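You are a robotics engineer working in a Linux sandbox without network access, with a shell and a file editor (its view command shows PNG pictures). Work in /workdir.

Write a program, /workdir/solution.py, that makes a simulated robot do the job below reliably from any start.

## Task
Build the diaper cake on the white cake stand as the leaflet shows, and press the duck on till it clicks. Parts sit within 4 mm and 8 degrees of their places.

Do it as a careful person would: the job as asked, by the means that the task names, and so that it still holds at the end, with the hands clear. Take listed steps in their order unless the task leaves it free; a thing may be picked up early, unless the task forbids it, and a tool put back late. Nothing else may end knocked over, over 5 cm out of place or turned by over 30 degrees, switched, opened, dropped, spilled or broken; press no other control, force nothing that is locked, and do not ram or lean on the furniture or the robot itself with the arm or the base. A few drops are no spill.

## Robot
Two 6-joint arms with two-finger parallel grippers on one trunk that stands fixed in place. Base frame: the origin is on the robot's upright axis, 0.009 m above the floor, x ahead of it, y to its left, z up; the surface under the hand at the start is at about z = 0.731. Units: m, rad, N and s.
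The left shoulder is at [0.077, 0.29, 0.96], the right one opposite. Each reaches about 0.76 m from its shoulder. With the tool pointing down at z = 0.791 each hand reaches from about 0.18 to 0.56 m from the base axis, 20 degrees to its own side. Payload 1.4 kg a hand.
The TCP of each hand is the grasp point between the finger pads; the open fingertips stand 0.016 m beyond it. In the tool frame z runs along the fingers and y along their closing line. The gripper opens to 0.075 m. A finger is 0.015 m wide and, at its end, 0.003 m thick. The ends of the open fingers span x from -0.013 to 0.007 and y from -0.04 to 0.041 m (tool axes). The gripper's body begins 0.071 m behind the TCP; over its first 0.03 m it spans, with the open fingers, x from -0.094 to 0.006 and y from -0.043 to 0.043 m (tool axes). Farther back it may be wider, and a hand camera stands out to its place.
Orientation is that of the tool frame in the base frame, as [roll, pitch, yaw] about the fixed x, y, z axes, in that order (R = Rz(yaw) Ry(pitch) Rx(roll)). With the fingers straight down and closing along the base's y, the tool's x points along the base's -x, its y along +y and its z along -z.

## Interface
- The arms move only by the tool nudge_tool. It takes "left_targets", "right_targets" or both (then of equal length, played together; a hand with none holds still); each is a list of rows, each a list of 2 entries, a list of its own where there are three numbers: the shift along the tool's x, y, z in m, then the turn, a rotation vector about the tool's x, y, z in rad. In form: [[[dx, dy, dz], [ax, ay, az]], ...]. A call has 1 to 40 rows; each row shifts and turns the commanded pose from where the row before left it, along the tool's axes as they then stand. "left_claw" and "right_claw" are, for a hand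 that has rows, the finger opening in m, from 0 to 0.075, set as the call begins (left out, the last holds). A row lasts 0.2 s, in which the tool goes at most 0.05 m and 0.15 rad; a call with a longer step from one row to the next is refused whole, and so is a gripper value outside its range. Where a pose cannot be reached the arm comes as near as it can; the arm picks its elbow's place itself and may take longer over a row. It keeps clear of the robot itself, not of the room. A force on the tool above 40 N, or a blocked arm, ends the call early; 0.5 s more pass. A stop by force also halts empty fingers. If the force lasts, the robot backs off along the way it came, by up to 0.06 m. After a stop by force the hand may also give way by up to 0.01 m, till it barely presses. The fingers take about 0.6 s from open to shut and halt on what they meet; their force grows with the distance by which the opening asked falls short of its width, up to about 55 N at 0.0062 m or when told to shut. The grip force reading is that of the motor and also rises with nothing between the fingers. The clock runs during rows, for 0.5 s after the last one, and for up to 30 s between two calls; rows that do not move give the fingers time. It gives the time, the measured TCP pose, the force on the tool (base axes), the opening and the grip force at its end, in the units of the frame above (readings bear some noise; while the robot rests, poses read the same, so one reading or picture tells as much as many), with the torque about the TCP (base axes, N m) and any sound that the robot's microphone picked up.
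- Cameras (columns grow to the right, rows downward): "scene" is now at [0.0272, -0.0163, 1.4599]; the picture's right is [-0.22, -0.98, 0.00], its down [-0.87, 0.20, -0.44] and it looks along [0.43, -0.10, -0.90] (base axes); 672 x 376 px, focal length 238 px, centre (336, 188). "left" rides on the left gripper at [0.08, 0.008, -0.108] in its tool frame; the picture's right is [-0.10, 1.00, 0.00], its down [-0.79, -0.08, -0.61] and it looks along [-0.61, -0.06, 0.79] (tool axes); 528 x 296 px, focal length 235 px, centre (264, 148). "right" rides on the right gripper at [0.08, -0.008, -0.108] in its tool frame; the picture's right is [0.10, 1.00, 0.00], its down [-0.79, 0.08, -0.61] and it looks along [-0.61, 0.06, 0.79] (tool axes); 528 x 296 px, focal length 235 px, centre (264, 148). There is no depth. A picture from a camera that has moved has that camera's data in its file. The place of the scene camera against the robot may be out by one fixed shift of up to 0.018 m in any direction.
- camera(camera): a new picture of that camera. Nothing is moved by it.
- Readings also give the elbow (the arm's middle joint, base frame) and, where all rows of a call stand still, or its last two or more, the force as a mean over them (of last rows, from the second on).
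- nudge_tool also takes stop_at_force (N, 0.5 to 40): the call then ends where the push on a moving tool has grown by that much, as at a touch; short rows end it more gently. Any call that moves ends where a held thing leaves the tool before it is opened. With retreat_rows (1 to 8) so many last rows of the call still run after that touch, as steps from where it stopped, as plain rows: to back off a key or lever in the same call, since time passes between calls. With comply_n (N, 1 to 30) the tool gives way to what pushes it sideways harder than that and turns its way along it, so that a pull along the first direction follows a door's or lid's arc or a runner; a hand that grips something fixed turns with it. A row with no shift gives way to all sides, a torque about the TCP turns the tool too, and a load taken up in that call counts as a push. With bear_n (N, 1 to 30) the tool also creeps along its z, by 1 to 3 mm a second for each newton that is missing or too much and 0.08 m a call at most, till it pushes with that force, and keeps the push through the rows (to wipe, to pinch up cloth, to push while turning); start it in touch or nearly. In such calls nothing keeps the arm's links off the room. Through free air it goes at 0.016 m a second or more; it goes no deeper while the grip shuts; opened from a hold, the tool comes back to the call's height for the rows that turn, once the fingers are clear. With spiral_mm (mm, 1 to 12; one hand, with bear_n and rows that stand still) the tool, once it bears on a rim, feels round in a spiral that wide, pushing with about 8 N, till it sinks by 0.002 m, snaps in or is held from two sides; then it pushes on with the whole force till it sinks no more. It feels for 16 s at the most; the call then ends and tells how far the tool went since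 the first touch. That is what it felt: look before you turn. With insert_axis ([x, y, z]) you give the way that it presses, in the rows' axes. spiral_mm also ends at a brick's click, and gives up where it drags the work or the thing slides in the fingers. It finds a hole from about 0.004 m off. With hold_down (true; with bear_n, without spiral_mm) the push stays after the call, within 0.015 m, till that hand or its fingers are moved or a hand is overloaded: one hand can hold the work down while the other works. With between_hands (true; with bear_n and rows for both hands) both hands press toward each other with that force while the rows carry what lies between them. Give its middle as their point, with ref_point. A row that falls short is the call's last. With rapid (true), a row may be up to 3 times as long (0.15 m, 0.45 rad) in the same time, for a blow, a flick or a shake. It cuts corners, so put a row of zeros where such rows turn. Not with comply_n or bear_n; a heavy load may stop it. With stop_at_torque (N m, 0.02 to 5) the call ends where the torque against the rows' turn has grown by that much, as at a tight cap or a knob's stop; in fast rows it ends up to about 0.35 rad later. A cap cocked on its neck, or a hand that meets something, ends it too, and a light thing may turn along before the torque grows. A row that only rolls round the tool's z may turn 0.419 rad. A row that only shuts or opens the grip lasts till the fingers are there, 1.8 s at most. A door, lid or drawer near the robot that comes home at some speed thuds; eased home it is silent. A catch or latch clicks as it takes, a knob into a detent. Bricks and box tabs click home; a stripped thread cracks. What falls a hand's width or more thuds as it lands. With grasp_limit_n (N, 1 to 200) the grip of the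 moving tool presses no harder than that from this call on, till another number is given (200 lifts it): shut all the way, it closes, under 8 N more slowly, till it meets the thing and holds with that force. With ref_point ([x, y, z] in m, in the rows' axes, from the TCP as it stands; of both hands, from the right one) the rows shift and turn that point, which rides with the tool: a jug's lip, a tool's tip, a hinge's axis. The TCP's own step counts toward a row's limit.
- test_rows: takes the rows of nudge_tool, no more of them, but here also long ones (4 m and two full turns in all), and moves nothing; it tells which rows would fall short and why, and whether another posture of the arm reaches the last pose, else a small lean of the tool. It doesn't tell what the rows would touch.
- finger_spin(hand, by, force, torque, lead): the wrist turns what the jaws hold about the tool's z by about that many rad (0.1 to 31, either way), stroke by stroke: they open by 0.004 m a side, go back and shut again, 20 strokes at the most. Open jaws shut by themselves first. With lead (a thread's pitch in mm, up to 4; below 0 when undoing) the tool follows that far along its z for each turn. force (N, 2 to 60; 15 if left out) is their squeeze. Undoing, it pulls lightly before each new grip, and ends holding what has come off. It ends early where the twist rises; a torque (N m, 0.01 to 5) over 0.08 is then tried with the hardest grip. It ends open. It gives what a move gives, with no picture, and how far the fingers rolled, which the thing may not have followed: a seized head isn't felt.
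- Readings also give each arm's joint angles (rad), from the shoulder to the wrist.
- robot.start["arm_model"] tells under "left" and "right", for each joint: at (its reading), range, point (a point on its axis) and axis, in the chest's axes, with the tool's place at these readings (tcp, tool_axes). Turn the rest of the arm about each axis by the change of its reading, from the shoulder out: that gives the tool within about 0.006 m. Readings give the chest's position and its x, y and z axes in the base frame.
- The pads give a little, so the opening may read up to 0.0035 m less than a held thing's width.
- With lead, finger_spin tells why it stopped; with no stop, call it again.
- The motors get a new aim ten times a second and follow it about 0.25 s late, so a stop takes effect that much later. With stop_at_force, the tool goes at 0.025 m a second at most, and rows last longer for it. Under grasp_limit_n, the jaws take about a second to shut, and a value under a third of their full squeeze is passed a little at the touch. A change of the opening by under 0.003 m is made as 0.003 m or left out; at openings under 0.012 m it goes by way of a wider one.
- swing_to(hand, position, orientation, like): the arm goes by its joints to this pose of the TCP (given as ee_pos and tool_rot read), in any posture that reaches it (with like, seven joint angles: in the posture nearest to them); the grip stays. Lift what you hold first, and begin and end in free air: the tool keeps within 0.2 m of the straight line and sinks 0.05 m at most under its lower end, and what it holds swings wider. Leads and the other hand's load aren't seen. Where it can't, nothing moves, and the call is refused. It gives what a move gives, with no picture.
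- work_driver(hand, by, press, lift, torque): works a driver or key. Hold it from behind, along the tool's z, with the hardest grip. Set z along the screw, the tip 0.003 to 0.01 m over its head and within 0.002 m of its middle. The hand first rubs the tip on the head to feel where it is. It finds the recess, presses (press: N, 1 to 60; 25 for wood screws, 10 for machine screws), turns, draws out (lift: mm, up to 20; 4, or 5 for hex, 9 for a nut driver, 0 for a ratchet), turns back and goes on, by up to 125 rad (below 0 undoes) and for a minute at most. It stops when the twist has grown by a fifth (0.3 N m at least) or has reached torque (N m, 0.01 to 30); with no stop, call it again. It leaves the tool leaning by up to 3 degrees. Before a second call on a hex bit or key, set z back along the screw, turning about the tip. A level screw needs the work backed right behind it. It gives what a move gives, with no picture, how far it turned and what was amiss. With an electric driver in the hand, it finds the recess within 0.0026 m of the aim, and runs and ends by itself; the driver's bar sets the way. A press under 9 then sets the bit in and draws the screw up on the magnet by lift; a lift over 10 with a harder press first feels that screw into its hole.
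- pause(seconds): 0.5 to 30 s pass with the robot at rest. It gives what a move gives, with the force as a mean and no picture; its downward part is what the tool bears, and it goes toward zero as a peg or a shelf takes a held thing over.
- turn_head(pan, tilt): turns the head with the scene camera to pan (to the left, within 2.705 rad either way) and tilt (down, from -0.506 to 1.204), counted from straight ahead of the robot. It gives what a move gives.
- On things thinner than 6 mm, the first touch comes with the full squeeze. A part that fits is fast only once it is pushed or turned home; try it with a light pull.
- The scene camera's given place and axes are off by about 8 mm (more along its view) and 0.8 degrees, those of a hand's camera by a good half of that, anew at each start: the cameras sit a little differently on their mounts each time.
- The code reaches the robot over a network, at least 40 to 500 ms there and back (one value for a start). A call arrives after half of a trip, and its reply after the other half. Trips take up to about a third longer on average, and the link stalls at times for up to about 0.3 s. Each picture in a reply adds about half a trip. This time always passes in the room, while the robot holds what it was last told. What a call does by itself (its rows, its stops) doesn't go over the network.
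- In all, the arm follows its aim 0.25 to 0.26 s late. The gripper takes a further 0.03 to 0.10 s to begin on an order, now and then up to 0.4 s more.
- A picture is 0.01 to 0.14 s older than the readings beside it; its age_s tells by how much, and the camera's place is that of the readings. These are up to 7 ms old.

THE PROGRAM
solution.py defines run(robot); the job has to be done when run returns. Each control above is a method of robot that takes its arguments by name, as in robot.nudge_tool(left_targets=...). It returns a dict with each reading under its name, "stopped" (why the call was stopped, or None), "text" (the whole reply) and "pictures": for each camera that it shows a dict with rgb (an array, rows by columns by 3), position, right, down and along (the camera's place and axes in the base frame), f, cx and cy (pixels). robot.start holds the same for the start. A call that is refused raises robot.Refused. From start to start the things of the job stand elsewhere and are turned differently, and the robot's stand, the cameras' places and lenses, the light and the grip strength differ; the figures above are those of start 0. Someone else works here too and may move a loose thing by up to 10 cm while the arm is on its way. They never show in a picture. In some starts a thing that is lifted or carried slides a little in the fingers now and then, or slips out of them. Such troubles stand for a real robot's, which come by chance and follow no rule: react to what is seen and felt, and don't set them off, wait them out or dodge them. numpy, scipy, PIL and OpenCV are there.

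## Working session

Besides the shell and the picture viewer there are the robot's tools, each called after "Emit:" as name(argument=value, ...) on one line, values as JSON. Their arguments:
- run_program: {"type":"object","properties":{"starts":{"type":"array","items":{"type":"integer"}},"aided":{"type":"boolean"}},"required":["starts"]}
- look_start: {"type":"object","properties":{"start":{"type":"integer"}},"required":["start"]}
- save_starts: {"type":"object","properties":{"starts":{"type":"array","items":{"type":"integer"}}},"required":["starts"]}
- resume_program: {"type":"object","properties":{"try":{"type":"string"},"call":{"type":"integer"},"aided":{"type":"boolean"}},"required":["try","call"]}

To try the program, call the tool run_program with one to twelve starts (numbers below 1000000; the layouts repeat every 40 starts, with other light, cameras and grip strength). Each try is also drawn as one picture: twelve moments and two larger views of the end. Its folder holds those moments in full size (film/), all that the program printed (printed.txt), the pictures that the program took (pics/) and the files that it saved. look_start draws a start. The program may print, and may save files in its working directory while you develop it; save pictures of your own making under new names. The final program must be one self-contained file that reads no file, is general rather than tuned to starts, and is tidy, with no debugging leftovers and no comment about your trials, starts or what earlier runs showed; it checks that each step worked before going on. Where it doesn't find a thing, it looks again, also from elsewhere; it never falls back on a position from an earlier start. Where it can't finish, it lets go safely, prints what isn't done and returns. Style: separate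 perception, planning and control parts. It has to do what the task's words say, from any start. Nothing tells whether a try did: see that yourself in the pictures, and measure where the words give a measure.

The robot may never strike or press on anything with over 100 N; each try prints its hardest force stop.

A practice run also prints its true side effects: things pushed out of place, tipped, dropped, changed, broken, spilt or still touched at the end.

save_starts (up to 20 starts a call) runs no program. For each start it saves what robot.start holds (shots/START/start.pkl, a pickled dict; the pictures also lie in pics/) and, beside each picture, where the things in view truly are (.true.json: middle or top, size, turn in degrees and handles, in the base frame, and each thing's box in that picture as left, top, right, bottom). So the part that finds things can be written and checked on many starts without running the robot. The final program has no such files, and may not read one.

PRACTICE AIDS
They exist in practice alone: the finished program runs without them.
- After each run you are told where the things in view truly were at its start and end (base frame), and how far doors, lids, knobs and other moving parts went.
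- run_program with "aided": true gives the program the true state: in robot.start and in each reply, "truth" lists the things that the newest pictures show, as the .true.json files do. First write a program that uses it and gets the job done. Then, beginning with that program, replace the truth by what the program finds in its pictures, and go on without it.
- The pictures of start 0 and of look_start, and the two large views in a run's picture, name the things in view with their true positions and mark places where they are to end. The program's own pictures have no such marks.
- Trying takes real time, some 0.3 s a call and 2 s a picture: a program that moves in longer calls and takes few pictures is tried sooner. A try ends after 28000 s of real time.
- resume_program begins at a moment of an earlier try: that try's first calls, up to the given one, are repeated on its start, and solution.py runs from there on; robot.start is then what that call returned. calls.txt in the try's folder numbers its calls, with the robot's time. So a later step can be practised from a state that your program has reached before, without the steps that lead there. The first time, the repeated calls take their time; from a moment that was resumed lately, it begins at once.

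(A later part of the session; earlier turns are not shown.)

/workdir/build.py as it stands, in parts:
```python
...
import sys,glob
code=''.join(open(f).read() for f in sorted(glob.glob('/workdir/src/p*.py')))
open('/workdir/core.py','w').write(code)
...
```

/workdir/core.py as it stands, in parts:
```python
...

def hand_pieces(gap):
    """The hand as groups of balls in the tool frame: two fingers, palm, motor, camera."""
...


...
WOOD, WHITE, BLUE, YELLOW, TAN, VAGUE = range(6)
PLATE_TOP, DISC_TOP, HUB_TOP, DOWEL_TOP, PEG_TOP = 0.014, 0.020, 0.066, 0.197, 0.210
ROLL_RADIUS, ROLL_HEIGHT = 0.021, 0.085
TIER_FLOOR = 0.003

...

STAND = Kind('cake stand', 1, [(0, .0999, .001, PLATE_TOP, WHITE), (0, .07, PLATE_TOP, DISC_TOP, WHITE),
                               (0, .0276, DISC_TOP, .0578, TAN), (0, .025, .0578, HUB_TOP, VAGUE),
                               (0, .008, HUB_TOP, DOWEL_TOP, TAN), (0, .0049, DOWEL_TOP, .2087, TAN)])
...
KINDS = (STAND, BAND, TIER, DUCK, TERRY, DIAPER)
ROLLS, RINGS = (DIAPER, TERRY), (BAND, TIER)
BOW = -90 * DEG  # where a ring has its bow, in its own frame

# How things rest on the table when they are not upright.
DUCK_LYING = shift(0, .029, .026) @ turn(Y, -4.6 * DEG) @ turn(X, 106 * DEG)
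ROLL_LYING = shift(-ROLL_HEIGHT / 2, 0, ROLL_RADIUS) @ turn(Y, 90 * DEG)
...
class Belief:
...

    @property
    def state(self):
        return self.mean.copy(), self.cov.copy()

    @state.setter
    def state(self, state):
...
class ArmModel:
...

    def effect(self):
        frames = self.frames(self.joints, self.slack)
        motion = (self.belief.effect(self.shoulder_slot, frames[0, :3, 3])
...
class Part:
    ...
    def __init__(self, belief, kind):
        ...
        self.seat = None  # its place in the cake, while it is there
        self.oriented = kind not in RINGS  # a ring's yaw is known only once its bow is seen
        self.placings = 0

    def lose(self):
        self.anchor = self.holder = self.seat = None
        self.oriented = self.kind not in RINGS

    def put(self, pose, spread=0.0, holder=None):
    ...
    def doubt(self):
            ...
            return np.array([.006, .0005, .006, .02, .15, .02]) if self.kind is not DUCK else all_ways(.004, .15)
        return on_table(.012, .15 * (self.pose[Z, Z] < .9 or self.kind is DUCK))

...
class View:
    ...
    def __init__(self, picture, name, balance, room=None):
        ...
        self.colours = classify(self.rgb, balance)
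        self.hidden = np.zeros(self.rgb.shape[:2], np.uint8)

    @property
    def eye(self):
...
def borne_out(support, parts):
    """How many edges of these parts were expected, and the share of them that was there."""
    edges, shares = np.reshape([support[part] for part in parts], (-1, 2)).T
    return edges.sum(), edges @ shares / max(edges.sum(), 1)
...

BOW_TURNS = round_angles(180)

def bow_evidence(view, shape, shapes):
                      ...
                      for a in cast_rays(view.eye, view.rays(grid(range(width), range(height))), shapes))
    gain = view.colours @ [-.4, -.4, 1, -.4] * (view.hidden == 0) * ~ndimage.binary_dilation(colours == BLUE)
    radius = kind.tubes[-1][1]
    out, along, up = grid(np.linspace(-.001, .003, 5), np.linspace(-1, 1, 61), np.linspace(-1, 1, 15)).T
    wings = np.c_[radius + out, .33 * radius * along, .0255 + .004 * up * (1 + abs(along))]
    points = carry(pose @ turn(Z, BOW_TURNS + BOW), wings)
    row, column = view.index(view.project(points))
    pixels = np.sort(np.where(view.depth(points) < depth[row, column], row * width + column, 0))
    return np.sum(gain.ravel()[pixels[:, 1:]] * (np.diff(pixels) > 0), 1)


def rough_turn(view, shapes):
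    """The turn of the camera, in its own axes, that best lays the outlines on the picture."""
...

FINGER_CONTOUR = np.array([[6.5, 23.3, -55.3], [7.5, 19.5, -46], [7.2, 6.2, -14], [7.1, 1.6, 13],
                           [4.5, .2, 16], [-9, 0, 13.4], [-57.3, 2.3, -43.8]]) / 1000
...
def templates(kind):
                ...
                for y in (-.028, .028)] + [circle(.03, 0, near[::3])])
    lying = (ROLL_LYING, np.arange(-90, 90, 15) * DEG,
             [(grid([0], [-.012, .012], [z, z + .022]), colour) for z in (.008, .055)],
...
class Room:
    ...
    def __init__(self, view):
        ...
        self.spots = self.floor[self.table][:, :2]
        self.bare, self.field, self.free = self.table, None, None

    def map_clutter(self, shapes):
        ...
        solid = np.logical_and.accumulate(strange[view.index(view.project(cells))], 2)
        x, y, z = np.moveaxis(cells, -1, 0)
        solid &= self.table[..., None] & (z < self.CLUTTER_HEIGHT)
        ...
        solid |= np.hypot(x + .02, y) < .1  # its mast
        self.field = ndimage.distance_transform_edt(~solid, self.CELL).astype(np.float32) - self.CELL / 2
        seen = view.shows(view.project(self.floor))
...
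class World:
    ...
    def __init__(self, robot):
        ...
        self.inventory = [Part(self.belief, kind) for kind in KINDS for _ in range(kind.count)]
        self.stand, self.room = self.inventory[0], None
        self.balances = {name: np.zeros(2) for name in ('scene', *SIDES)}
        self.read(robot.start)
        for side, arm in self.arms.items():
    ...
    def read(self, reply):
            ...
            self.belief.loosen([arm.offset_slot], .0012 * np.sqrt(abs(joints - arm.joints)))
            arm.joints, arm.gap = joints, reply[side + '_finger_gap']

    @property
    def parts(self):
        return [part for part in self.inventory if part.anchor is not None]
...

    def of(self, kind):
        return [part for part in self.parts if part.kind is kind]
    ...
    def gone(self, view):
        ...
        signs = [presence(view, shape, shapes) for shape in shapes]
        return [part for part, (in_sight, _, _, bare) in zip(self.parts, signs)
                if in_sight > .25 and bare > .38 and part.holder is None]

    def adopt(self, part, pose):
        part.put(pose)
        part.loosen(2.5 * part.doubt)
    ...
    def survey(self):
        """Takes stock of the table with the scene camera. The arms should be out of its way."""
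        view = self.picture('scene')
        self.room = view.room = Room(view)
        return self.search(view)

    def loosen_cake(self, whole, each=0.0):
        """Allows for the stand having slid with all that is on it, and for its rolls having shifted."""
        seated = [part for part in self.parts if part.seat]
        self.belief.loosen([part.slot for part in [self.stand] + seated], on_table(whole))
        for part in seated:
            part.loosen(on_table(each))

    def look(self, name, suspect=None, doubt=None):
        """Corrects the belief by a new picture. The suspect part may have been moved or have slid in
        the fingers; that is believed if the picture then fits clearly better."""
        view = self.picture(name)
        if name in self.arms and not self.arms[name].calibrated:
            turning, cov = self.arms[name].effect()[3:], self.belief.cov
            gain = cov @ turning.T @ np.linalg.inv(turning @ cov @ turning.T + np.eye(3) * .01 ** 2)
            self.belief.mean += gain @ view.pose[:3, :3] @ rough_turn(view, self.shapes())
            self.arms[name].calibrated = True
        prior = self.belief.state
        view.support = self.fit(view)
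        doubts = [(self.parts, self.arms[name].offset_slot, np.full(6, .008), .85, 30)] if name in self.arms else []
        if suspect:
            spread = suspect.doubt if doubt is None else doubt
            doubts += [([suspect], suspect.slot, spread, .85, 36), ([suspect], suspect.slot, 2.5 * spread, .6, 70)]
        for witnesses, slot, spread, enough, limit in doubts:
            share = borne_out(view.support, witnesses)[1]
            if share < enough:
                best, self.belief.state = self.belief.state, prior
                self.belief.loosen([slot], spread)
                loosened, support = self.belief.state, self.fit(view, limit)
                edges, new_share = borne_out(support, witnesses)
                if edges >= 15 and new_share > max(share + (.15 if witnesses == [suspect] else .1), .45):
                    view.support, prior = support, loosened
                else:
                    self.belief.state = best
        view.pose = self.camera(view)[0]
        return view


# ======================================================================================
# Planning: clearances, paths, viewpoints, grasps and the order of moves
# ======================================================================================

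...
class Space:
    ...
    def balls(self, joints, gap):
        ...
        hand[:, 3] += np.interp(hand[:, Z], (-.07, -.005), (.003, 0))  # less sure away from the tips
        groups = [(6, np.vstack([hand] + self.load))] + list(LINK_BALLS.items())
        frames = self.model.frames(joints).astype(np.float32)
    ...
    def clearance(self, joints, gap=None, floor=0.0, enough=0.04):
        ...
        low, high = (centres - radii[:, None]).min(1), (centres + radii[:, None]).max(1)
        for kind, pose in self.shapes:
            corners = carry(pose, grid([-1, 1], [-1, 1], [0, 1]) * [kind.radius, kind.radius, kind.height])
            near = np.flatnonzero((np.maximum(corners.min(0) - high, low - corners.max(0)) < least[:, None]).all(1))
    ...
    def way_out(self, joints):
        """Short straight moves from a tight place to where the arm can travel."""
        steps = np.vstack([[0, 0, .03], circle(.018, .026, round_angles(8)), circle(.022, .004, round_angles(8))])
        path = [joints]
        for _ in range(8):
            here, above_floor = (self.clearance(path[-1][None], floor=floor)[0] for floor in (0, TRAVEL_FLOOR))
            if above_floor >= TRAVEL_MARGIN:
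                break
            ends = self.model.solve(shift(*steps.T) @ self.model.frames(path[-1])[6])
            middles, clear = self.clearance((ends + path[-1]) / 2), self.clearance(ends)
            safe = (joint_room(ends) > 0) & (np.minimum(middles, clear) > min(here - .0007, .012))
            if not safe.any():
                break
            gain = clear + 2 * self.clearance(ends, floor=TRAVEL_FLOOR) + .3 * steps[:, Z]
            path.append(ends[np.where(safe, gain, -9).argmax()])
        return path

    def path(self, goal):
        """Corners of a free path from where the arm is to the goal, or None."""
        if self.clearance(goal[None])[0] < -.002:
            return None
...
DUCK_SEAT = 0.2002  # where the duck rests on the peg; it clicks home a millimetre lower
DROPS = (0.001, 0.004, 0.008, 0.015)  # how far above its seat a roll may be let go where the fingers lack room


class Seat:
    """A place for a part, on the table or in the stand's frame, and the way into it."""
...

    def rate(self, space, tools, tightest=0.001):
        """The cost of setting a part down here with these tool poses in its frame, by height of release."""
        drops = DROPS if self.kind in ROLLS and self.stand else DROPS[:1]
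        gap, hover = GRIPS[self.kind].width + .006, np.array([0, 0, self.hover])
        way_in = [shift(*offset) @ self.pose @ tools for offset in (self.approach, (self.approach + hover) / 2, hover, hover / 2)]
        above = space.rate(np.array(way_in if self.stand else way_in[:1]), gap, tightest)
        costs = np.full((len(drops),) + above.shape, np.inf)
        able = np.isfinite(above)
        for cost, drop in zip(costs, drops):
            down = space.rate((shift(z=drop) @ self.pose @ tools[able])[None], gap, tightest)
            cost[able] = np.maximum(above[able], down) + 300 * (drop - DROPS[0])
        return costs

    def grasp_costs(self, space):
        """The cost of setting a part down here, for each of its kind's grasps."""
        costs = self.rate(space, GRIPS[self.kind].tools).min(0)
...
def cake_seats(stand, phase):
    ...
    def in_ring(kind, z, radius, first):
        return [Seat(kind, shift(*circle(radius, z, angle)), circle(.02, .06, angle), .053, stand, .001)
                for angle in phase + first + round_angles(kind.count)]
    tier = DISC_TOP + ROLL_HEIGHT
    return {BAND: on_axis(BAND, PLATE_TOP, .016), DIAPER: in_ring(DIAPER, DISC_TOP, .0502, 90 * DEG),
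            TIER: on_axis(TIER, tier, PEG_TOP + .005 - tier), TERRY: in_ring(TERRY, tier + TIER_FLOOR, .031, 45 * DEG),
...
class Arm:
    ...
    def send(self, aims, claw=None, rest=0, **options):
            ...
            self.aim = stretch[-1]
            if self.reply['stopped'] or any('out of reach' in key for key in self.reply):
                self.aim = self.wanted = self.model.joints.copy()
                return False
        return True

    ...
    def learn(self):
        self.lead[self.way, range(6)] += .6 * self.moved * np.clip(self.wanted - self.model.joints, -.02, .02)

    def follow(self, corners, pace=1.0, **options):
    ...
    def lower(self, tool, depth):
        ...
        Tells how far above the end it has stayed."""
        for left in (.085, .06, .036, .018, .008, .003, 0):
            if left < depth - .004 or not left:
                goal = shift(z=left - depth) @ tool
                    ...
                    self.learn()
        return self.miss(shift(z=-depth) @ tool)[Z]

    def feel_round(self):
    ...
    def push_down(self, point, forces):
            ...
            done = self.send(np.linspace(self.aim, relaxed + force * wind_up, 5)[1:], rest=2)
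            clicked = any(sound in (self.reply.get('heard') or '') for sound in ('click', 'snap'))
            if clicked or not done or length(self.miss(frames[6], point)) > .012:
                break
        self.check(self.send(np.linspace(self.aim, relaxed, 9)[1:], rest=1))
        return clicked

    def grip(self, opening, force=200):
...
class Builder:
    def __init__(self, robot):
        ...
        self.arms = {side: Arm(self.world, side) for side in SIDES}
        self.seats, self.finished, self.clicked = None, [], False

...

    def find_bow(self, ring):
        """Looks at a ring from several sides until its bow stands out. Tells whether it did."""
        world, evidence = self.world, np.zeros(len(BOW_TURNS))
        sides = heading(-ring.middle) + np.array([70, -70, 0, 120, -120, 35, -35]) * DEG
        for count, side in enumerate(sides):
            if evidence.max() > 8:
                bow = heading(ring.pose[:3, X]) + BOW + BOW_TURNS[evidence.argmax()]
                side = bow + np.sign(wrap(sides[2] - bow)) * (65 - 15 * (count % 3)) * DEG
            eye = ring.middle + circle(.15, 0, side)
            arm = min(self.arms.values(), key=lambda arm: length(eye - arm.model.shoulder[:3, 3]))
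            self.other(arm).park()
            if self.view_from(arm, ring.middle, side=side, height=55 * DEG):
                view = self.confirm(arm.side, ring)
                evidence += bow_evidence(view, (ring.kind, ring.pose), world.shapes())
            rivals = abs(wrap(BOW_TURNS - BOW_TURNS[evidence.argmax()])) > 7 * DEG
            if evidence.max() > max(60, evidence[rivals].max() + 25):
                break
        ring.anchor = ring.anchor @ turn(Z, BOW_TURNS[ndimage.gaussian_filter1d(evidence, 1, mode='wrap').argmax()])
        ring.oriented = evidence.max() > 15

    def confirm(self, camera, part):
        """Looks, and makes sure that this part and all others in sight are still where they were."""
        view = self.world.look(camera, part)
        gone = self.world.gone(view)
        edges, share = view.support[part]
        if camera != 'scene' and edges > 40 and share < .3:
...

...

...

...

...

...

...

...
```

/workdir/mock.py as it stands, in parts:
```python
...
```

```bash
cd /workdir && cat > /tmp/ed1.py <<'E'
import sys; sys.path.insert(0,'/workdir'); from ed import *
# ---- p0
sub('p0',"PLATE_TOP, DISC_TOP, HUB_TOP, DOWEL_TOP, PEG_TOP = 0.014, 0.020, 0.066, 0.197, 0.210","PLATE_TOP, DISC_TOP, HUB_TOP, DOWEL_TOP, PEG_TOP = 0.016, 0.021, 0.066, 0.197, 0.210")
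sub('p0',"TIER_FLOOR = 0.003","TIER_FLOOR = 0.004")
sub('p0',"[(0, .0999, .001, PLATE_TOP, WHITE), (0, .07, PLATE_TOP, DISC_TOP, WHITE),\n","[(0, .0999, .001, .014, WHITE), (0, .097, .014, PLATE_TOP, WHITE),\n                               (0, .07, PLATE_TOP, DISC_TOP, WHITE),\n")
sub('p0',"def hand_pieces(gap):",'''def body_distance(points):
    """How far points are from the robot's shelf, shoulders and mast, beyond the room it keeps there."""
    x, y, z = points[..., X], abs(points[..., Y]), points[..., Z]
    shelf = length(np.maximum(np.stack([x - .145, y - .42, z - .1], -1), 0)) - .026
    shoulder = np.hypot(np.maximum(np.hypot(x - .06, y - .3) - .05, 0), np.maximum(z - .22, 0)) - .028
    return np.minimum(np.minimum(shelf, shoulder), np.hypot(x + .02, y) - .105)


def hand_pieces(gap):''')
sub('p0',"BOW = -90 * DEG  # where a ring has its bow, in its own frame\n","""BOW = -90 * DEG  # where a ring has its bow, in its own frame
# A bow's half width, how far it stands out, the height of its middle and the half height of its ends.
BOW_SIZES = {BAND: (.02575, .003, .02575, .008), TIER: (.0192, .00225, .0265, .006)}
""")
# ---- p1
sub('p1',"    def effect(self):\n        frames = self.frames(self.joints, self.slack)",'''    def nearest(self, tool, point):
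        """This pose or, if a joint's limit forbids it, the least tilted one with the point in the same place."""
        joints, low, high = self.solve(tool), JOINT_LOW + .012, JOINT_HIGH - .012
        if joint_room(joints) >= .012:
            return tool

        def misfit(angles):
            pose = self.frames(angles)[6]
            return np.r_[1000 * (pose - tool)[:3] @ np.r_[point, 1], 10 * rotation_vector(inverse(tool) @ pose)]

        return self.frames(least_squares(misfit, joints.clip(low + .001, high - .001), bounds=(low, high)).x)[6]

    def effect(self):
        frames = self.frames(self.joints, self.slack)''')
sub('p1',"        return on_table(.012, .15 * (self.pose[Z, Z] < .9 or self.kind is DUCK))","""        if self.seat:
            return on_table(.0007 if self.kind in PEGGED else .004, .15 * (self.kind is DUCK))
        return on_table(.012, .15 * (self.pose[Z, Z] < .9 or self.kind is DUCK))""")
sub('p0',"ROLLS, RINGS = (DIAPER, TERRY), (BAND, TIER)","ROLLS, RINGS, PEGGED = (DIAPER, TERRY), (BAND, TIER), (TIER, DUCK)")
sub('p1',"        self.hidden = np.zeros(self.rgb.shape[:2], np.uint8)\n","        self.hidden = np.zeros(self.rgb.shape[:2], np.uint8)\n        self.support = {}  # by part: how many edges were expected, and the share that was there\n")
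sub('p1',"    edges, shares = np.reshape([support[part] for part in parts], (-1, 2)).T","    edges, shares = np.reshape([support.get(part, (0, 0)) for part in parts], (-1, 2)).T")
sub('p1',"BOW_TURNS = round_angles(180)","BOW_TURNS = round_angles(360)")
sub('p1',"[-.4, -.4, 1, -.4]","[-1, -1, 1, -1]")
between('p1',"    radius = kind.tubes[-1][1]\n    out, along","    points = carry(pose @ turn(Z, BOW_TURNS",'''    half_width, proud, middle, half_height = BOW_SIZES[kind]
    out, along, up = grid(np.linspace(-.0004, proud, 5), np.linspace(-1, 1, 61), np.linspace(-1, 1, 15)).T
    wings = np.c_[kind.tubes[-1][1] + out, half_width * along, middle + up * (.004 + (half_height - .004) * abs(along))]
''')
sub('p1',"    return np.sum(gain.ravel()[pixels[:, 1:]] * (np.diff(pixels) > 0), 1)","    return ndimage.gaussian_filter1d(np.sum(gain.ravel()[pixels[:, 1:]] * (np.diff(pixels) > 0), 1), 1.5, mode='wrap')")
between('p1',"def rough_turn(view, shapes):","FINGER_CONTOUR =",'''def best_motion(view, shapes, motions):
    """The number of the rigid motion of the shapes that best lays their outlines on the picture."""
    edges = Edges(view, shapes)
    pixels, normals, (first, second) = edges.pixels[edges.bold], edges.normals[edges.bold], edges.colours[edges.bold].T
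    rays = view.rays(np.r_[pixels - 3 * normals, pixels + 3 * normals])
    points = view.eye + rays * np.tile(edges.depth[edges.bold], 2)[:, None]
    right, wrong = np.r_[first, second], np.r_[second, first]
    scores = []
    for motion in motions:
        row, column = view.index(view.project(carry(motion, points)))
        scores.append(np.sum((view.colours[row, column, right] - view.colours[row, column, wrong])
                             * (view.hidden[row, column] == 0)))
    return np.argmax(scores)


def rough_turn(view, shapes):
    """The turn of the camera that best lays the outlines on the picture."""
    turns = grid(np.arange(-.15, .151, .015), np.arange(-.15, .151, .015), np.arange(-.1, .11, .05)) @ view.pose[:3, :3].T
    return turns[best_motion(view, shapes, (view.pose @ inverse(displaced(view.pose, [0, 0, 0, *each])) for each in turns))]


''')
# ---- p2
sub('p2',"(ROLL_LYING, np.arange(-90, 90, 15) * DEG,","(ROLL_LYING, np.arange(90, 270, 15) * DEG,")
between('p2',"        x, y, z = np.moveaxis(cells, -1, 0)","        self.field =","        solid &= self.table[..., None] & (cells[..., Z] < self.CLUTTER_HEIGHT)\n")
sub('p2',"        self.bare, self.field, self.free = self.table, None, None","        self.inland = ndimage.distance_transform_edt(self.table, self.CELL)  # how far the table's edge is\n        self.bare, self.field, self.free = self.table, None, None")
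sub('p2',"        self.stand, self.room = self.inventory[0], None\n","        self.stand, self.room = self.inventory[0], None\n        self.clicked = False  # whether the duck has been heard to click\n")
sub('p2',"            arm.joints, arm.gap = joints, reply[side + '_finger_gap']\n","""            arm.joints, arm.gap = joints, reply[side + '_finger_gap']
        if any(sound in (reply.get('heard') or '') for sound in ('click', 'snap')):
            self.clicked |= any(length(duck.middle - self.stand.middle - [0, 0, .128]) < .02 for duck in self.of(DUCK))
""")
sub('p2',"    def of(self, kind):",'''    @property
    def cake(self):
        return [part for part in self.parts if part.seat or part is self.stand]

    def of(self, kind):''')
between('p2',"        return [part for part, (in_sight, _, _, bare) in zip","    def adopt(","""        return [part for part, (in_sight, _, _, bare) in zip(self.parts, signs)
                for edges, share in [borne_out(view.support, [part])]
                if in_sight > .25 and bare > .78 - .4 * in_sight and part.holder is None and (edges < 20 or share < .6)]

""")
sub('p2',"        view = self.picture('scene')\n        self.room = view.room","        view = self.look('scene', self.stand) if self.stand in self.parts else self.picture('scene')\n        self.room = view.room")
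between('p2',"    def loosen_cake(",None,'''    def loosen_cake(self, whole, each=0.0):
        """Allows for the stand having slid and turned with all that is on it, and for that having shifted."""
        self.belief.loosen([part.slot for part in self.cake], on_table(whole))
        spin = np.zeros(len(self.belief.mean))
        for part in self.cake:
            spin[part.slot] = 5 * whole * np.r_[np.cross([0, 0, 1], part.middle - self.stand.middle), 0, 0, 1]
            part.loosen(on_table(each * bool(part.seat)))
        self.belief.cov += np.outer(spin, spin)

    def follow_cake(self, view):
        """Shifts the whole cake to where the view shows it."""
        steps = grid(*[np.arange(-.12, .121, .005)] * 2, [0])
        best = best_motion(view, [(part.kind, part.pose) for part in self.cake], shift(*steps.T))
        for part in self.cake:
            part.put(shift(*steps[best]) @ part.pose, on_table(.0007))
        self.loosen_cake(.006)

    def explanations(self, view, suspect):
        """What may have happened if some parts fit the view badly: those parts, the share of their
        outline that dispels the doubt, how to allow for it, and how many pixels to search then."""
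        if view.name in self.arms:
            yield self.parts, .85, lambda: self.belief.loosen([self.arms[view.name].offset_slot], .008), 30
        if suspect is self.stand:
            yield self.cake, .85, lambda: self.loosen_cake(.008), 36
            yield self.cake, .5, lambda: self.follow_cake(view), 18
        elif suspect:
            yield [suspect], .85, lambda: suspect.loosen(suspect.doubt), 36
            yield [suspect], .6, lambda: suspect.loosen(2.5 * suspect.doubt + bool(suspect.seat) * all_ways(.004, .1)), 70
        for part in self.parts:
            if part not in (suspect, self.stand) and view.support[part][0] > 30:
                yield [part], .45, lambda: part.loosen(part.doubt), 36

    def look(self, name, suspect=None):
        """Corrects the belief by a new picture. The suspect part may have been moved or have slid in
        the fingers; that is believed if the picture then fits clearly better."""
        view = self.picture(name)
        if name in self.arms and not self.arms[name].calibrated:
            turning, cov = self.arms[name].effect()[3:], self.belief.cov
            gain = cov @ turning.T @ np.linalg.inv(turning @ cov @ turning.T + np.eye(3) * .01 ** 2)
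            self.belief.mean += gain @ rough_turn(view, self.shapes())
            self.arms[name].calibrated = True
        prior = self.belief.state
        view.support = self.fit(view)
        for witnesses, enough, allow, limit in self.explanations(view, suspect):
            share = borne_out(view.support, witnesses)[1]
            if share < enough:
                best, self.belief.state = self.belief.state, prior
                view.pose = self.camera(view)[0]
                allow()
                loosened, support = self.belief.state, self.fit(view, limit)
                edges, new_share = borne_out(support, witnesses)
                if edges >= 15 and new_share > max(share + (.15 if len(witnesses) == 1 else .1), .45 if suspect in witnesses else .7):
                    view.support, prior = support, loosened
                else:
                    self.belief.state = best
        view.pose = self.camera(view)[0]
        return view
''')
sub('p2',"""            part.put(shift(*steps[best]) @ part.pose, on_table(.0007))
""","""            self.belief.mean[part.slot[:3]] += steps[best]
""")
sub('p2',"""                if edges >= 15 and new_share > max(share + (.15 if len(witnesses) == 1 else .1), .45 if suspect in witnesses else .7):
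""","""                gain, least = (.1, .45) if len(witnesses) > 1 else (.15, .45 if witnesses == [suspect] else .7)
                if edges >= 15 and new_share > max(share + gain, least):
""")
# ---- p3
sub('p3',"""        for kind, pose in self.shapes:
            corners = carry(pose, grid(""","""        near = np.flatnonzero(low[:, X] < .22)
        if len(near):
            upper_arm = carry(inverse(self.model.frames(joints[near])[:, 1]), centres[near])
            upper_arm[..., Z] -= upper_arm[..., Z].clip(0, .15)
            own = np.minimum(body_distance(centres[near]), length(upper_arm) - .05) - radii
            least[near] = np.minimum(least[near], own[:, len(LINK_BALLS[1]):].min(1))
        for kind, pose in self.shapes:
            corners = carry(pose, grid(""")
sub('p3',"groups = [(6, np.vstack([hand] + self.load))] + list(LINK_BALLS.items())","groups = list(LINK_BALLS.items()) + [(6, np.vstack([hand] + self.load))]")
sub('p3',"        near = np.flatnonzero(low[:, X] < .22)\n","        outer = slice(len(LINK_BALLS[1]) + 2, None)  # from the forearm on, the arm can meet the robot\n        near = np.flatnonzero(((centres[:, outer, X] < .24) & (centres[:, outer, Z] < .4)).any(1))\n")
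sub('p3',"own[:, len(LINK_BALLS[1]):].min(1)","own[:, outer].min(1)")
between('p3',"        path = [joints]\n        for _ in range(8):","    def path(self, goal):",'''        path = [joints]
        for _ in range(12):
            here, above_floor = (self.clearance(path[-1][None], floor=floor)[0] for floor in (0, TRAVEL_FLOOR))
            if above_floor >= TRAVEL_MARGIN:
                break
            tools = shift(*steps.T) @ self.model.frames(path[-1])[6]
            ends = self.model.solve(tools)
            middles, clear = self.clearance((ends + path[-1]) / 2), self.clearance(ends)
            safe = (joint_room(ends) > 0) & (np.minimum(middles, clear) > min(here - .0007, .012))
            if not safe.any():
                break
            brink = np.maximum(.14 - self.room.inland[self.room.cells(tools[:, :3, 3])[:2]], 0) * (len(path) < 6)
            gain = clear + 2 * self.clearance(ends, floor=TRAVEL_FLOOR) + .3 * steps[:, Z] - 20 * len(self.load) * brink ** 2
            path.append(ends[np.where(safe, gain, -9).argmax()])
        return path

''')
sub('p3','"""Short straight moves from a tight place to where the arm can travel."""','"""Short straight moves from a tight place to where the arm can travel. A load is taken away\n        from the table\'s edge before it is lifted high."""')
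between('p3',"DROPS = (0.001","class Seat:",'''# Where the fingers lack room, a roll is let go higher up and leaning outward: poses in its seat, and costs.
RELEASES = [(shift(z=drop + .012) @ turn(Y, lean * DEG) @ shift(z=-.012), cost)
            for drop, lean, cost in ((.001, 0, 0), (.0015, 2, .5), (.005, 3, 1.5), (.012, 4, 3.5), (.015, 0, 4.5))]


''')
between('p3',"    def rate(self, space, tools, tightest=0.001):\n        \"\"\"The cost of setting","    def grasp_costs",'''    def rate(self, space, tools, tightest=0.001):
        """The cost of setting a part down here with these tool poses in its frame, by way of release."""
        releases = RELEASES if self.kind in ROLLS and self.stand else RELEASES[:1]
        gap, hover = GRIPS[self.kind].width + .006, np.array([0, 0, self.hover])
        way_in = [shift(*offset) @ self.pose @ tools for offset in (self.approach, (self.approach + hover) / 2, hover, hover / 2)]
        above = space.rate(np.array(way_in if self.stand else way_in[:1]), gap, tightest)
        costs = np.full((len(releases),) + above.shape, np.inf)
        able = np.isfinite(above)
        for cost, (release, extra) in zip(costs, releases):
            down = space.rate((self.pose @ release @ tools[able])[None], gap, tightest)
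            cost[able] = np.maximum(above[able], down) + extra
            able &= cost > above + extra + .5
        return costs

''')
sub('p3',"Seat(kind, shift(*circle(radius, z, angle)), circle(.02, .06, angle), .053, stand, .001)","Seat(kind, turn(Z, angle) @ shift(radius, 0, z), circle(.02, .06, angle), .053, stand, .001)")
sub('p3',".0502, 90 * DEG",".0497, 90 * DEG")
# ---- p4
sub('p4',"""            if self.reply['stopped'] or any('out of reach' in key for key in self.reply):
                self.aim = self.wanted = self.model.joints.copy()
""","""            if self.reply['stopped'] or any('out of reach' in key for key in self.reply):
                self.wanted = self.model.joints.copy()
                self.aim = self.wanted + (0 if self.reply['stopped'] else self.lead[self.way, range(6)])
""")
sub('p4',"""        self.lead[self.way, range(6)] += .6 * self.moved * np.clip(self.wanted - self.model.joints, -.02, .02)
""","""        teachable = self.moved & (self.aim > JOINT_LOW) & (self.aim < JOINT_HIGH)
        self.lead[self.way, range(6)] += .6 * teachable * np.clip(self.wanted - self.model.joints, -.02, .02)
        self.lead = self.lead.clip(-.035, .035)
""")
sub('p4',"""        for left in (.085, .06, .036, .018, .008, .003, 0):
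""","""        lead = self.lead.copy()
        for left in (.085, .06, .036, .018, .008, .003, 0):
""")
sub('p4',"""        return self.miss(shift(z=-depth) @ tool)[Z]
""","""        short = self.miss(shift(z=-depth) @ tool)[Z]
        if short > .003:
            self.lead = lead
        return short
""")
sub('p4',"""        joint is wound up like a spring by its share of the load. Tells whether a click was heard.\"\"\"""","""        joint is wound up like a spring by its share of the load. It ends at the duck's click.\"\"\"""")
sub('p4',"""            clicked = any(sound in (self.reply.get('heard') or '') for sound in ('click', 'snap'))
            if clicked or not done""","""            if self.world.clicked or not done""")
sub('p4',"rest=1))\n        return clicked\n","rest=1))\n")
E
python /tmp/ed1.py && python build.py && python - <<'E'
import pickle,numpy as np
# largest leads seen: aim - joints in free moves
import sys; sys.argv=['x']
exec(open('/workdir/core.py').read())
for s in (7,2,5):
    log,_=pickle.load(open(f'/workdir/runs/017_start{s}/log.pkl','rb'))
    for side in SIDES:
        st=pickle.load(open(f'/workdir/shots/{s}/start.pkl','rb'))
        P=lambda r:make_pose(r[side+'_ee_pos'],Rotation.from_euler('xyz',r[side+'_tool_rot']))
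        J=lambda T:solve_joints(inverse(shift(.06,.3*SIDES[side],.96))@T)
        T=P(st);L=[]
        for n,kw,o in log:
            if side+'_targets' in kw:
                for d,r in kw[side+'_targets']: T=T@make_pose(d,Rotation.from_rotvec(r))
                if o['stopped'] or any('out of reach' in k for k in o): break
                L.append(J(T)-J(P(o)))
        print(s,side,len(L),np.percentile(L,[1,99],axis=0).round(3).tolist())
E
```

```text
7 left 194 [[-0.007, -0.023, -0.021, -0.027, -0.013, -0.012], [0.009, 0.021, 0.021, 0.018, 0.016, 0.018]]
7 right 239 [[-0.011, -0.032, -0.015, -0.025, -0.012, -0.018], [0.008, 0.035, 0.034, 0.077, 0.018, 0.012]]
2 left 234 [[-0.012, -0.022, -0.037, -0.019, -0.014, -0.018], [0.009, 0.03, 0.012, 0.021, 0.014, 0.011]]
2 right 118 [[-0.006, -0.019, -0.024, -0.022, -0.011, -0.013], [0.009, 0.021, 0.013, 0.021, 0.012, 0.015]]
5 left 191 [[-0.007, -0.026, -0.013, -0.03, -0.013, -0.011], [0.014, 0.02, 0.023, 0.01, 0.015, 0.019]]
5 right 83 [[-0.007, -0.018, -0.085, -0.013, -0.013, -0.012], [0.005, 0.044, 0.015, 0.046, 0.013, 0.016]]
```

```bash
cd /workdir && cat > /tmp/ed2.py <<'E'
import sys; sys.path.insert(0,'/workdir'); from ed import *
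sub('p4',"clip(-.035, .035)","clip(-.045, .045)")
sub('p1',"        self.oriented = kind not in RINGS  # a ring's yaw is known only once its bow is seen\n","        self.oriented = kind not in RINGS  # a ring's yaw is known only once its bow is seen\n        self.inspected = False  # whether a ring's bow has been looked for since it was set down\n")
sub('p1',"        self.oriented = self.kind not in RINGS\n","        self.oriented, self.inspected = self.kind not in RINGS, False\n")
sub('p5',"        self.seats, self.finished, self.clicked = None, [], False","        self.seats, self.finished = None, []")
between('p5',"    def find_bow(self, ring):","    def confirm(",'''    def find_bow(self, ring):
        """Looks down on a ring from several sides until its bow stands out. A bow that is not
        seen at all is taken to be on the far side."""
        world, evidence = self.world, np.zeros(len(BOW_TURNS))
        bows = heading(ring.pose[:3, X]) + BOW + BOW_TURNS
        near = heading(-ring.middle)
        belief = -(wrap(BOW_TURNS) / (2 * DEG)).clip(-7, 7) ** 2 if ring.oriented else -3 * np.cos(bows - near)
        for blind, aside in np.array([(70, 50), (-70, -50), (0, 20), (130, 65), (-130, -25), (180, 35), (35, 0)]) * DEG:
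            side, bow = near + blind, bows[(evidence + belief).argmax()]
            if ring.oriented or evidence.max() > 8:
                side = bow + np.copysign(1, wrap(near - bow)) * aside
            eye = ring.middle + circle(.15, 0, side)
            arm = min(self.arms.values(), key=lambda arm: length(eye - arm.model.shoulder[:3, 3]))
            self.other(arm).park()
            if self.view_from(arm, ring.middle + circle(.03, 0, side), side=side, height=63 * DEG, distance=.22):
                view = self.confirm(arm.side, ring)
                evidence += bow_evidence(view, (ring.kind, ring.pose), world.shapes())
            rivals = abs(wrap(BOW_TURNS - BOW_TURNS[evidence.argmax()])) > 4.5 * DEG
            if evidence.max() > max(60, evidence[rivals].max() + 20):
                break
        best = (np.maximum(evidence, 0) + belief).argmax()
        ring.anchor = ring.anchor @ turn(Z, BOW_TURNS[best])
        ring.oriented, ring.inspected = ring.oriented or evidence[best] > 15, True

''')
sub('p5',"        part.seat = None\n        arm.glide(shift(z=max","        part.seat, part.inspected = None, False\n        arm.glide(shift(z=max")
between('p5',"        drop, spin = np.unravel_index(costs.argmin(), costs.shape)\n\n        def tool_at","        if not arm.travel(arm.model.solve(tool_at(*seat",'''        release, spin = np.unravel_index(costs.argmin(), costs.shape)

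        def tool_at(*offset):
            pose = shift(*offset) @ seat.pose @ RELEASES[release][0] @ spins[spin]
            return arm.model.nearest(pose @ inverse(part.local), part.local[:3, 3])

''')
sub('p5',"wishes = dict(target=seat.pose[:3, 3] + [0, 0, min(seat.hover, .05) + .02], height=40 * DEG)","wishes = dict(target=seat.pose[:3, 3] + [0, 0, min(seat.hover, .055) + .025], height=48 * DEG)")
sub('p5',"""            self.insert(arm, part, seat, tool_at, DROPS[drop], cameras)
        except Slipped:
            part.put(seat.pose)
        except Failed:
            for offset in ((0, 0, seat.hover), seat.approach):
                arm.glide(tool_at(*offset), free=False)
            raise
""","""            self.insert(arm, part, seat, tool_at, cameras)
        except Slipped:
            part.put(seat.pose)
        except Failed:
            if not world.clicked:
                for offset in ((0, 0, seat.hover), seat.approach):
                    arm.glide(tool_at(*offset), free=False)
                raise
""")
between('p5',"    def insert(self, arm","    def release(",'''    def insert(self, arm, part, seat, tool_at, cameras):
        """Lowers the held part into its seat, and begins again if it catches or arrives askew."""
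        pegged = part.kind in PEGGED
        for attempt in range(4):
            arm.glide(tool_at(0, 0, seat.hover), .012, rest=1)
            if seat.stand:
                self.watch(part, cameras)
            arm.settle(tool_at(0, 0, seat.hover), seat.precision, part.local[:3, 3])
            short = arm.lower(tool_at(0, 0, seat.hover), seat.hover)
            if not seat.stand:
                return
            if short > .003 and pegged and not self.world.clicked and arm.feel_round():
                height = part.pose[Z, 3] - seat.pose[Z, 3] + .004
                short = arm.lower(tool_at(0, 0, height), height)
            self.world.loosen_cake(.001 if short < .004 else .003, .0005)
            high = .004 * (1 + attempt * (part.kind in ROLLS))
            if short < high or self.world.clicked:
                self.watch(part, cameras)
                off = arm.miss(tool_at(0, 0, 0), part.local[:3, 3])
                centred = pegged or length(off[:2]) < seat.precision + .001 * (1 + attempt)
                if off[Z] < high and centred or self.world.clicked:
                    return
        raise arm.setback(f'the {part.kind.name} does not go down into its place')

''')
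sub('p5',"""        level[:3, 3] = np.r_[part.pose[:2, 3], seat.pose[Z, 3]]
        part.put(level)
        part.loosen(part.doubt / 5)
        part.seat = seat if seat.stand else None
""","""        part.seat = seat if seat.stand else None
        level[:3, 3] = np.r_[(seat if part.seat and part.kind in PEGGED else part).pose[:2, 3], seat.pose[Z, 3]]
        part.put(level)
        part.loosen(part.doubt / 5 + on_table(.001))
""")
sub('p5',"world.look(camera, part, all_ways(.006, .12)).support[part]","world.look(camera, part).support[part]")
between('p5',"    def fill(self, kind, seats):","    def press_duck",'''    def turn_round(self, ring):
        """Brings a ring whose bow is hidden nearer, and turns it. Tells whether that could be done."""
        spots = sorted(Transfers(self.world, ring).free_spots(), key=lambda spot: length(spot - [.33, 0]))
        return any(self.move([ring], Seat(ring.kind, shift(*spot) @ turn(Z, heading(ring.pose[:3, X]) + by * DEG)))
                   for spot in spots[:3] for by in (90, -90))

    def fill(self, kind, seats):
        """Fills the seats of one step, and sets anew what does not sit well."""
        world = self.world
        for count in range(4 * len(seats) + 8):
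            seated = [part for part in world.of(kind) if part.seat]
            loose = [part for part in world.of(kind) if not part.seat]
            for ring in world.of(kind) if kind in RINGS else []:
                if not ring.inspected:
                    self.find_bow(ring)
                if ring.seat and kind is BAND:
                    self.follow_band(ring)
            if count < 2 and any(not part.oriented and self.turn_round(part) for part in loose):
                continue
            astray = [part for part in seated if part.seat.misfit(part) > min(.55 + .12 * part.placings, 1)]
            if not world.clicked and any(self.move([part], part.seat) for part in astray):
                continue
            if len(seated) == len(seats):
                return
            if not loose:
                raise Failed(f'a {kind.name} is not to be seen')
            if not self.move(loose, seats[ring_order(world, seats)[1][0] if kind in ROLLS else 0]):
                raise Failed(f'no hand can bring the {kind.name} to its place')
        raise Failed(f'the {kind.name} does not stay in its place')

    def follow_band(self, band):
        """The stand is round, so the band's bow sets the cake's front: the plan is turned to it."""
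        stand, off = self.world.stand, heading((inverse(band.seat.pose) @ band.pose)[:3, X])
        if abs(off) < ALLOWED_TURN / 2:
            stand.anchor = stand.anchor @ turn(Z, off)

''')
sub('p5',"""        if arm.lower(above, .027) < .012:
            self.clicked = arm.push_down(BLADE, np.arange(5, 36, 3))
        failure = arm.setback('the duck has not clicked')
""","""        if arm.lower(above, .027) < .012:
            arm.push_down(BLADE, np.arange(5, 36, 3))
""")
between('p5',"        for camera in cameras:\n            self.confirm(camera, duck)\n        if not self.clicked:",None,'''        if not world.clicked:
            for camera in cameras:
                self.confirm(camera, duck)
            raise arm.setback('the duck has not clicked')

    def work(self):
        """Goes on from wherever the job stands."""
        if not self.world.clicked:
            self.take_stock()
            if not self.seats:
                self.choose_seats()
            for kind, seats in self.seats.items():
                if kind not in self.finished or kind is DUCK:
                    self.fill(kind, seats)
                    self.finished.append(kind)
        if not self.world.clicked:
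            self.press_duck()
        self.park()

    def let_go(self):
        """Sets down what the hands hold, and clears them."""
        for arm in self.arms.values():
            if arm.load:
                self.other(arm).park()
                self.set_aside(arm, arm.load)
        self.park()

    def undone(self):
        """What the cake still lacks."""
        for kind in (BAND, DIAPER, TIER, TERRY, DUCK):
            placed = sum(bool(part.seat) and part.oriented and part.seat.misfit(part) <= 1 for part in self.world.of(kind))
            if placed < kind.count:
                yield f'{kind.name}: {kind.count - placed} of {kind.count} not in place'
        if not self.world.clicked:
            yield 'the duck has not clicked'

    def persist(self, action, tries):
        """Tries the action again after each setback. Tells whether it came to its end."""
        for _ in range(tries):
            try:
                action()
                return True
            except (Failed, self.world.robot.Refused) as failure:
                print('Setback:', failure)
        return False

    def build(self):
        if not (self.persist(self.measure_hands, 2) and self.persist(self.work, MOST_SETBACKS)):
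            self.persist(self.let_go, 3)
        undone = list(self.undone())
        print('Not done: ' + '; '.join(undone) if undone else 'The cake is built and the duck has clicked.')


def run(robot):
    Builder(robot).build()
''')
sub('p5',"""        spots = Transfers(self.world, part).free_spots()
        tools =""","""        spots = Transfers(self.world, part).free_spots()
        if not spots:
            raise Failed(f'there is no room for the {part.kind.name} on the table')
        tools =""")
sub('p5',"if not arm.travel(arm.model.solve(pre_grasp(part.pose @ grasp))","if not arm.travel(arm.model.solve(pre_grasp(part.pose @ grasp))")
sub('p5',"        tool = part.pose @ grasp\n        arm.glide(shift(z=.028) @ tool, claw=opening)","        tool = arm.model.nearest(part.pose @ grasp, (0, 0, .007))\n        arm.glide(shift(z=.028) @ tool, claw=opening)")
E
python /tmp/ed2.py && python build.py && sed -i 's/w.room=Room(v)/w.room=v.room=Room(v)/' mock.py && cat > t_ring.py <<'E'
from mock import *
for n in map(int,sys.argv[1:]):
    w=mock(n);st=w.stand;st.anchor=shift(*st.anchor[:3,3]);t=time.time();o=[]
    for ph in (0,.3):
        S=cake_seats(st,ph);o+=[round(ring_order(w,S[k])[0]) for k in ROLLS]
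    take=[Transfers(w,p).take.min() for p in w.parts if p is not st]
    print(n,o,'take',np.sort(take)[-3:],f'{time.time()-t:.0f}s',flush=True)
E
(python t_ring.py 0 1 2 3 4 5 > /tmp/a.txt 2>&1 &  python t_ring.py 20 21 22 23 24 25 >/tmp/b.txt 2>&1; wait); cat /tmp/a.txt /tmp/b.txt
```

```text
0 [9, 4, 8, 5] take [0.29 1.55 3.05] 7s
1 [9, 7, 11, 8] take [0.21 0.43 2.78] 4s
2 [11, 6, 12, 6] take [0.46 0.9  1.37] 5s
3 [9, 5, 8, 5] take [0.51 1.15 6.54] 6s
4 [13, 6, 110, 6] take [0.29 0.36 4.23] 4s
5 [12, 6, 10, 6] take [0.46 0.76 1.52] 5s
20 [11, 6, 10, 5] take [0.33 0.4  1.51] 5s
21 [9, 7, 108, 6] take [0.29 1.15  inf] 4s
22 [13, 9, 109, 9] take [0.29 0.4  4.42] 4s
23 [11, 6, 10, 5] take [0.2  0.2  1.46] 5s
24 [13, 11, 12, 9] take [0.33 3.    inf] 4s
25 [108, 6, 12, 6] take [0.28 0.99 1.74] 4s
```

```bash
cd /workdir && cat > t_last.py <<'E'
from mock import *
for n in map(int,sys.argv[1:]):
    w=mock(n);st=w.stand;st.anchor=shift(*st.anchor[:3,3]);foot=st.anchor;print(n,st.middle[:2])
    for m in w.arms.values():
        o=[]
        for a in round_angles(24):
            S=cake_seats(st,a-90*DEG)[DIAPER];sp=Space(w,m);sp.shapes=[(STAND,st.pose),(BAND,st.pose@shift(z=PLATE_TOP)),(DIAPER,S[1].pose),(DIAPER,S[-1].pose)]
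            c=S[0].rate(sp,GRIPS[DIAPER].tools);i=np.unravel_index(c.argmin(),c.shape)
            o.append('.' if c.min()>99 else f'{c.min():.0f}r{i[0]}f{i[1]}')
        print(' ',m.side,*o)
E
python t_last.py 4 21 22 25 0
```

```text
4 [ 0.59 -0.18]
  left . . . 4r2f11 3r2f11 3r2f9 3r2f11 4r2f11 4r3f11 5r3f11 4r3f11 4r3f11 3r2f11 3r2f9 3r2f11 3r2f11 8r4f10 . . . . . . .
  right . . . 6r3f11 3r2f9 3r2f9 3r2f9 3r2f9 3r2f9 3r2f9 3r2f9 3r2f9 3r2f9 3r2f9 3r2f9 3r2f9 3r2f9 3r2f9 3r2f9 3r2f9 3r2f9 3r2f9 4r2f11 8r4f10
21 [ 0.57 -0.08]
  left . 8r4f10 3r2f11 3r2f9 3r2f9 3r2f9 3r2f9 3r2f9 3r2f9 4r3f9 4r3f11 3r2f9 3r2f9 3r2f9 3r2f9 3r2f9 3r2f9 3r2f9 6r3f11 . . . . .
  right 8r4f10 . . 8r4f10 6r3f11 3r2f9 3r2f9 3r2f9 3r2f9 3r2f9 3r2f9 3r2f9 3r2f9 3r2f9 3r2f9 3r2f9 3r2f9 3r2f9 3r2f9 3r2f9 3r2f9 3r2f9 3r2f9 6r3f11
22 [0.6  0.04]
  left . 8r4f10 3r2f11 3r2f9 3r2f9 3r2f9 3r2f9 3r2f9 3r2f9 3r2f9 4r3f9 3r2f9 3r2f9 3r2f9 3r2f9 3r2f9 3r2f9 3r2f9 3r2f9 6r3f11 8r4f10 . . .
  right . . . . . 8r4f10 6r3f11 3r2f9 3r2f9 3r2f9 3r2f9 3r2f9 3r2f9 3r2f9 4r3f11 4r2f11 3r2f9 3r2f9 3r2f9 3r2f9 3r2f9 3r2f9 3r2f11 8r4f10
25 [0.58 0.13]
  left . 6r3f11 3r2f9 3r2f9 3r2f9 3r2f9 3r2f9 3r2f9 3r2f9 3r2f9 3r2f9 3r2f9 3r2f9 3r2f9 3r2f9 3r2f9 3r2f9 3r2f9 3r2f9 3r2f9 4r2f11 8r4f10 . .
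  right . . . . . . . 6r3f11 3r2f11 3r2f9 3r2f9 3r2f9 3r2f9 4r2f11 4r3f11 4r3f11 4r2f11 3r2f9 3r2f9 3r2f9 3r2f9 3r2f9 6r3f11 8r4f10
0 [ 0.42 -0.07]
  left 3r2f9 3r2f9 3r2f9 3r2f9 3r2f9 3r2f9 3r2f9 3r2f9 3r2f9 3r2f9 3r2f9 3r2f9 3r2f9 3r2f9 3r2f9 3r2f9 3r2f9 3r2f9 3r2f9 6r3f11 8r4f10 . 8r4f10 6r3f11
  right 3r2f9 6r3f11 8r4f3 8r4f3 3r2f9 3r2f9 3r2f9 3r2f9 3r2f9 3r2f9 3r2f9 3r2f9 3r2f9 3r2f9 3r2f9 3r2f9 3r2f9 3r2f9 3r2f9 3r2f9 3r2f9 3r2f9 3r2f9 3r2f9
```

```bash
cd /workdir && cat > t_last.py <<'E'
from mock import *
for n in map(int,sys.argv[1:]):
    w=mock(n);st=w.stand;st.anchor=shift(*st.anchor[:3,3]);foot=st.anchor;print(n,st.middle[:2])
    for nb in ((),(1,),(-1,)):
      for m in w.arms.values():
        o=[]
        for a in np.arange(-50,51,5)*DEG:
            S=cake_seats(st,a-90*DEG)[DIAPER];sp=Space(w,m);sp.shapes=[(STAND,st.pose),(BAND,st.pose@shift(z=PLATE_TOP))]+[(DIAPER,S[j].pose) for j in nb]
            c=S[0].rate(sp,GRIPS[DIAPER].tools);i=np.unravel_index(c.argmin(),c.shape)
            o.append('.' if c.min()>99 else f'{c.min():.0f}r{i[0]}f{i[1]}')
        print(' ',nb,m.side,*o)
E
python t_last.py 4 25; python - <<'E'
import sys; sys.path.insert(0,'/workdir')
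from tab2 import things
import numpy as np
print([(n,np.round(t['centre'][:2],2).tolist()) for n in range(40) for t in things(n) if t['name']=='cake stand' and t['centre'][0]>.55])
E
```

```text
4 [ 0.59 -0.18]
  () left . . . . . . . . . . . . . . . . . 2r0f10 0r0f10 0r0f10 0r0f10
  () right 0r0f10 0r0f10 0r0f10 0r0f10 0r0f10 0r0f10 0r0f10 2r1f10 2r1f10 . . . . . . . . 2r1f10 2r1f10 0r0f10 0r0f10
  (1,) left . . . . . . . . . . . . . . . . . 8r4f10 8r4f10 3r2f11 3r2f11
  (1,) right 0r0f10 0r0f10 0r0f10 0r0f10 0r0f10 1r0f10 1r0f10 2r1f10 2r1f10 . . . . . . . . 8r4f10 8r4f10 3r2f11 3r2f11
  (-1,) left . . . . . . . . . . . . . . . . . 2r0f10 0r0f10 0r0f10 0r0f10
  (-1,) right 3r2f11 3r2f11 3r2f11 3r2f11 3r2f11 3r2f11 3r2f11 8r4f10 8r4f10 . . . . . . . . 2r1f10 2r1f10 1r0f10 1r0f10
25 [0.58 0.13]
  () left 0r0f10 2r1f10 2r1f10 . . . . . . . . 2r1f10 2r1f10 0r0f10 0r0f10 0r0f10 0r0f10 0r0f10 0r0f10 0r0f10 0r0f10
  () right 0r0f10 0r0f10 0r0f10 0r0f10 0r0f10 0r0f10 2r1f10 2r1f10 . . . . . . . . . . . . .
  (1,) left 1r0f10 2r1f10 2r1f10 . . . . . . . . 8r4f10 8r4f10 3r2f11 3r2f11 3r2f11 3r2f11 3r2f11 3r2f11 3r2f11 3r2f11
  (1,) right 0r0f10 0r0f10 0r0f10 0r0f10 0r0f10 0r0f10 2r1f10 2r1f10 . . . . . . . . . . . . .
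  (-1,) left 3r2f11 8r4f10 8r4f10 . . . . . . . . 2r1f10 2r1f10 1r0f10 1r0f10 0r0f10 0r0f10 0r0f10 0r0f10 0r0f10 0r0f10
  (-1,) right 2r2f11 3r2f11 3r2f11 3r2f11 3r2f11 3r2f11 8r4f10 8r4f10 . . . . . . . . . . . . .
[(1, [0.56, -0.02]), (4, [0.59, -0.18]), (10, [0.59, -0.14]), (11, [0.57, -0.06]), (21, [0.57, -0.08]), (22, [0.6, 0.04]), (24, [0.55, 0.12]), (25, [0.58, 0.13]), (27, [0.58, -0.0]), (28, [0.58, -0.01]), (30, [0.56, -0.14]), (37, [0.57, -0.03])]
```

```bash
cd /workdir && cat > t_last.py <<'E'
from mock import *
w=mock(4);st=w.stand;st.anchor=shift(*st.anchor[:3,3]);m=w.arms['right']
S=cake_seats(st,12*DEG-90*DEG)[DIAPER];sp=Space(w,m);sp.shapes=[(STAND,st.pose),(BAND,st.pose@shift(z=PLATE_TOP))]
T=S[0].pose@GRIPS[DIAPER].tools
for off in ((0,0,0),S[0].approach):
  for f in (4,6,8,10):
    q=m.solve(shift(*off)@T[f,np.arange(-7,8)])
    print(f,'room',(joint_room(q)*100).round().astype(int),'clear',(sp.clearance(q,.048)*1e3).round().astype(int).clip(-99))
print(m.solve(T[6,0]),m.solve(T[10,0]),m.solve(T[10,4]))
E
python t_last.py
```

```text
4 room [-10 -10 -10 -10  23  37  44  46  44  38  25 -10 -10 -10 -10] clear [-99 -99 -99 -99 -17 -17 -14 -15 -14 -17 -17 -99 -99 -99 -99]
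6 room [-10 -10  52  74  88  98 103 105 103  98  89  76  54   9 -10] clear [-99 -99 -18 -21 -19 -24 -32 -38 -32 -24 -19 -21 -18 -13 -99]
8 room [-10  47  68  81  96 113 125 123 125 115  98  82  69  51 -10] clear [-99 -17 -18 -21 -19 -21 -18 -24 -18 -21 -19 -21 -18 -17 -99]
10 room [-10  40  53  69  87  94  87  85  87  93  89  70  54  41 -10] clear [-99 -15 -18 -18 -18 -19 -18 -23 -18 -19 -18 -18 -18 -15 -99]
4 room [-10 -10 -10 -10 -10 -10 -10 -10 -10 -10 -10 -10 -10 -10 -10] clear [-99 -99 -99 -99 -99 -99 -99 -99 -99 -99 -99 -99 -99 -99 -99]
6 room [-10 -10 -10  33  56  69  76  78  76  70  58  36 -10 -10 -10] clear [-99 -99 -99 -10 -13  -9  -8  -7  -8  -9 -13 -10 -99 -99 -99]
8 room [-10 -10  51  78  95 106 112 114 112 107  96  80  54 -10 -10] clear [-99 -99  -3 -12 -15 -15 -18 -19 -18 -15 -15 -12  -3 -99 -99]
10 room [-10  36  53  69  88 107 110 108 110 109  89  71  55  41 -10] clear [-99   6  -3 -12 -16 -14 -18 -20 -18 -14 -16 -12  -3   6 -99]
[0.22 0.84 1.39 0.13 0.01 0.01] [ 0.22  0.79  1.84 -0.68  0.01  0.  ] [ 0.03  0.9   1.56 -0.32 -0.8  -0.43]
```

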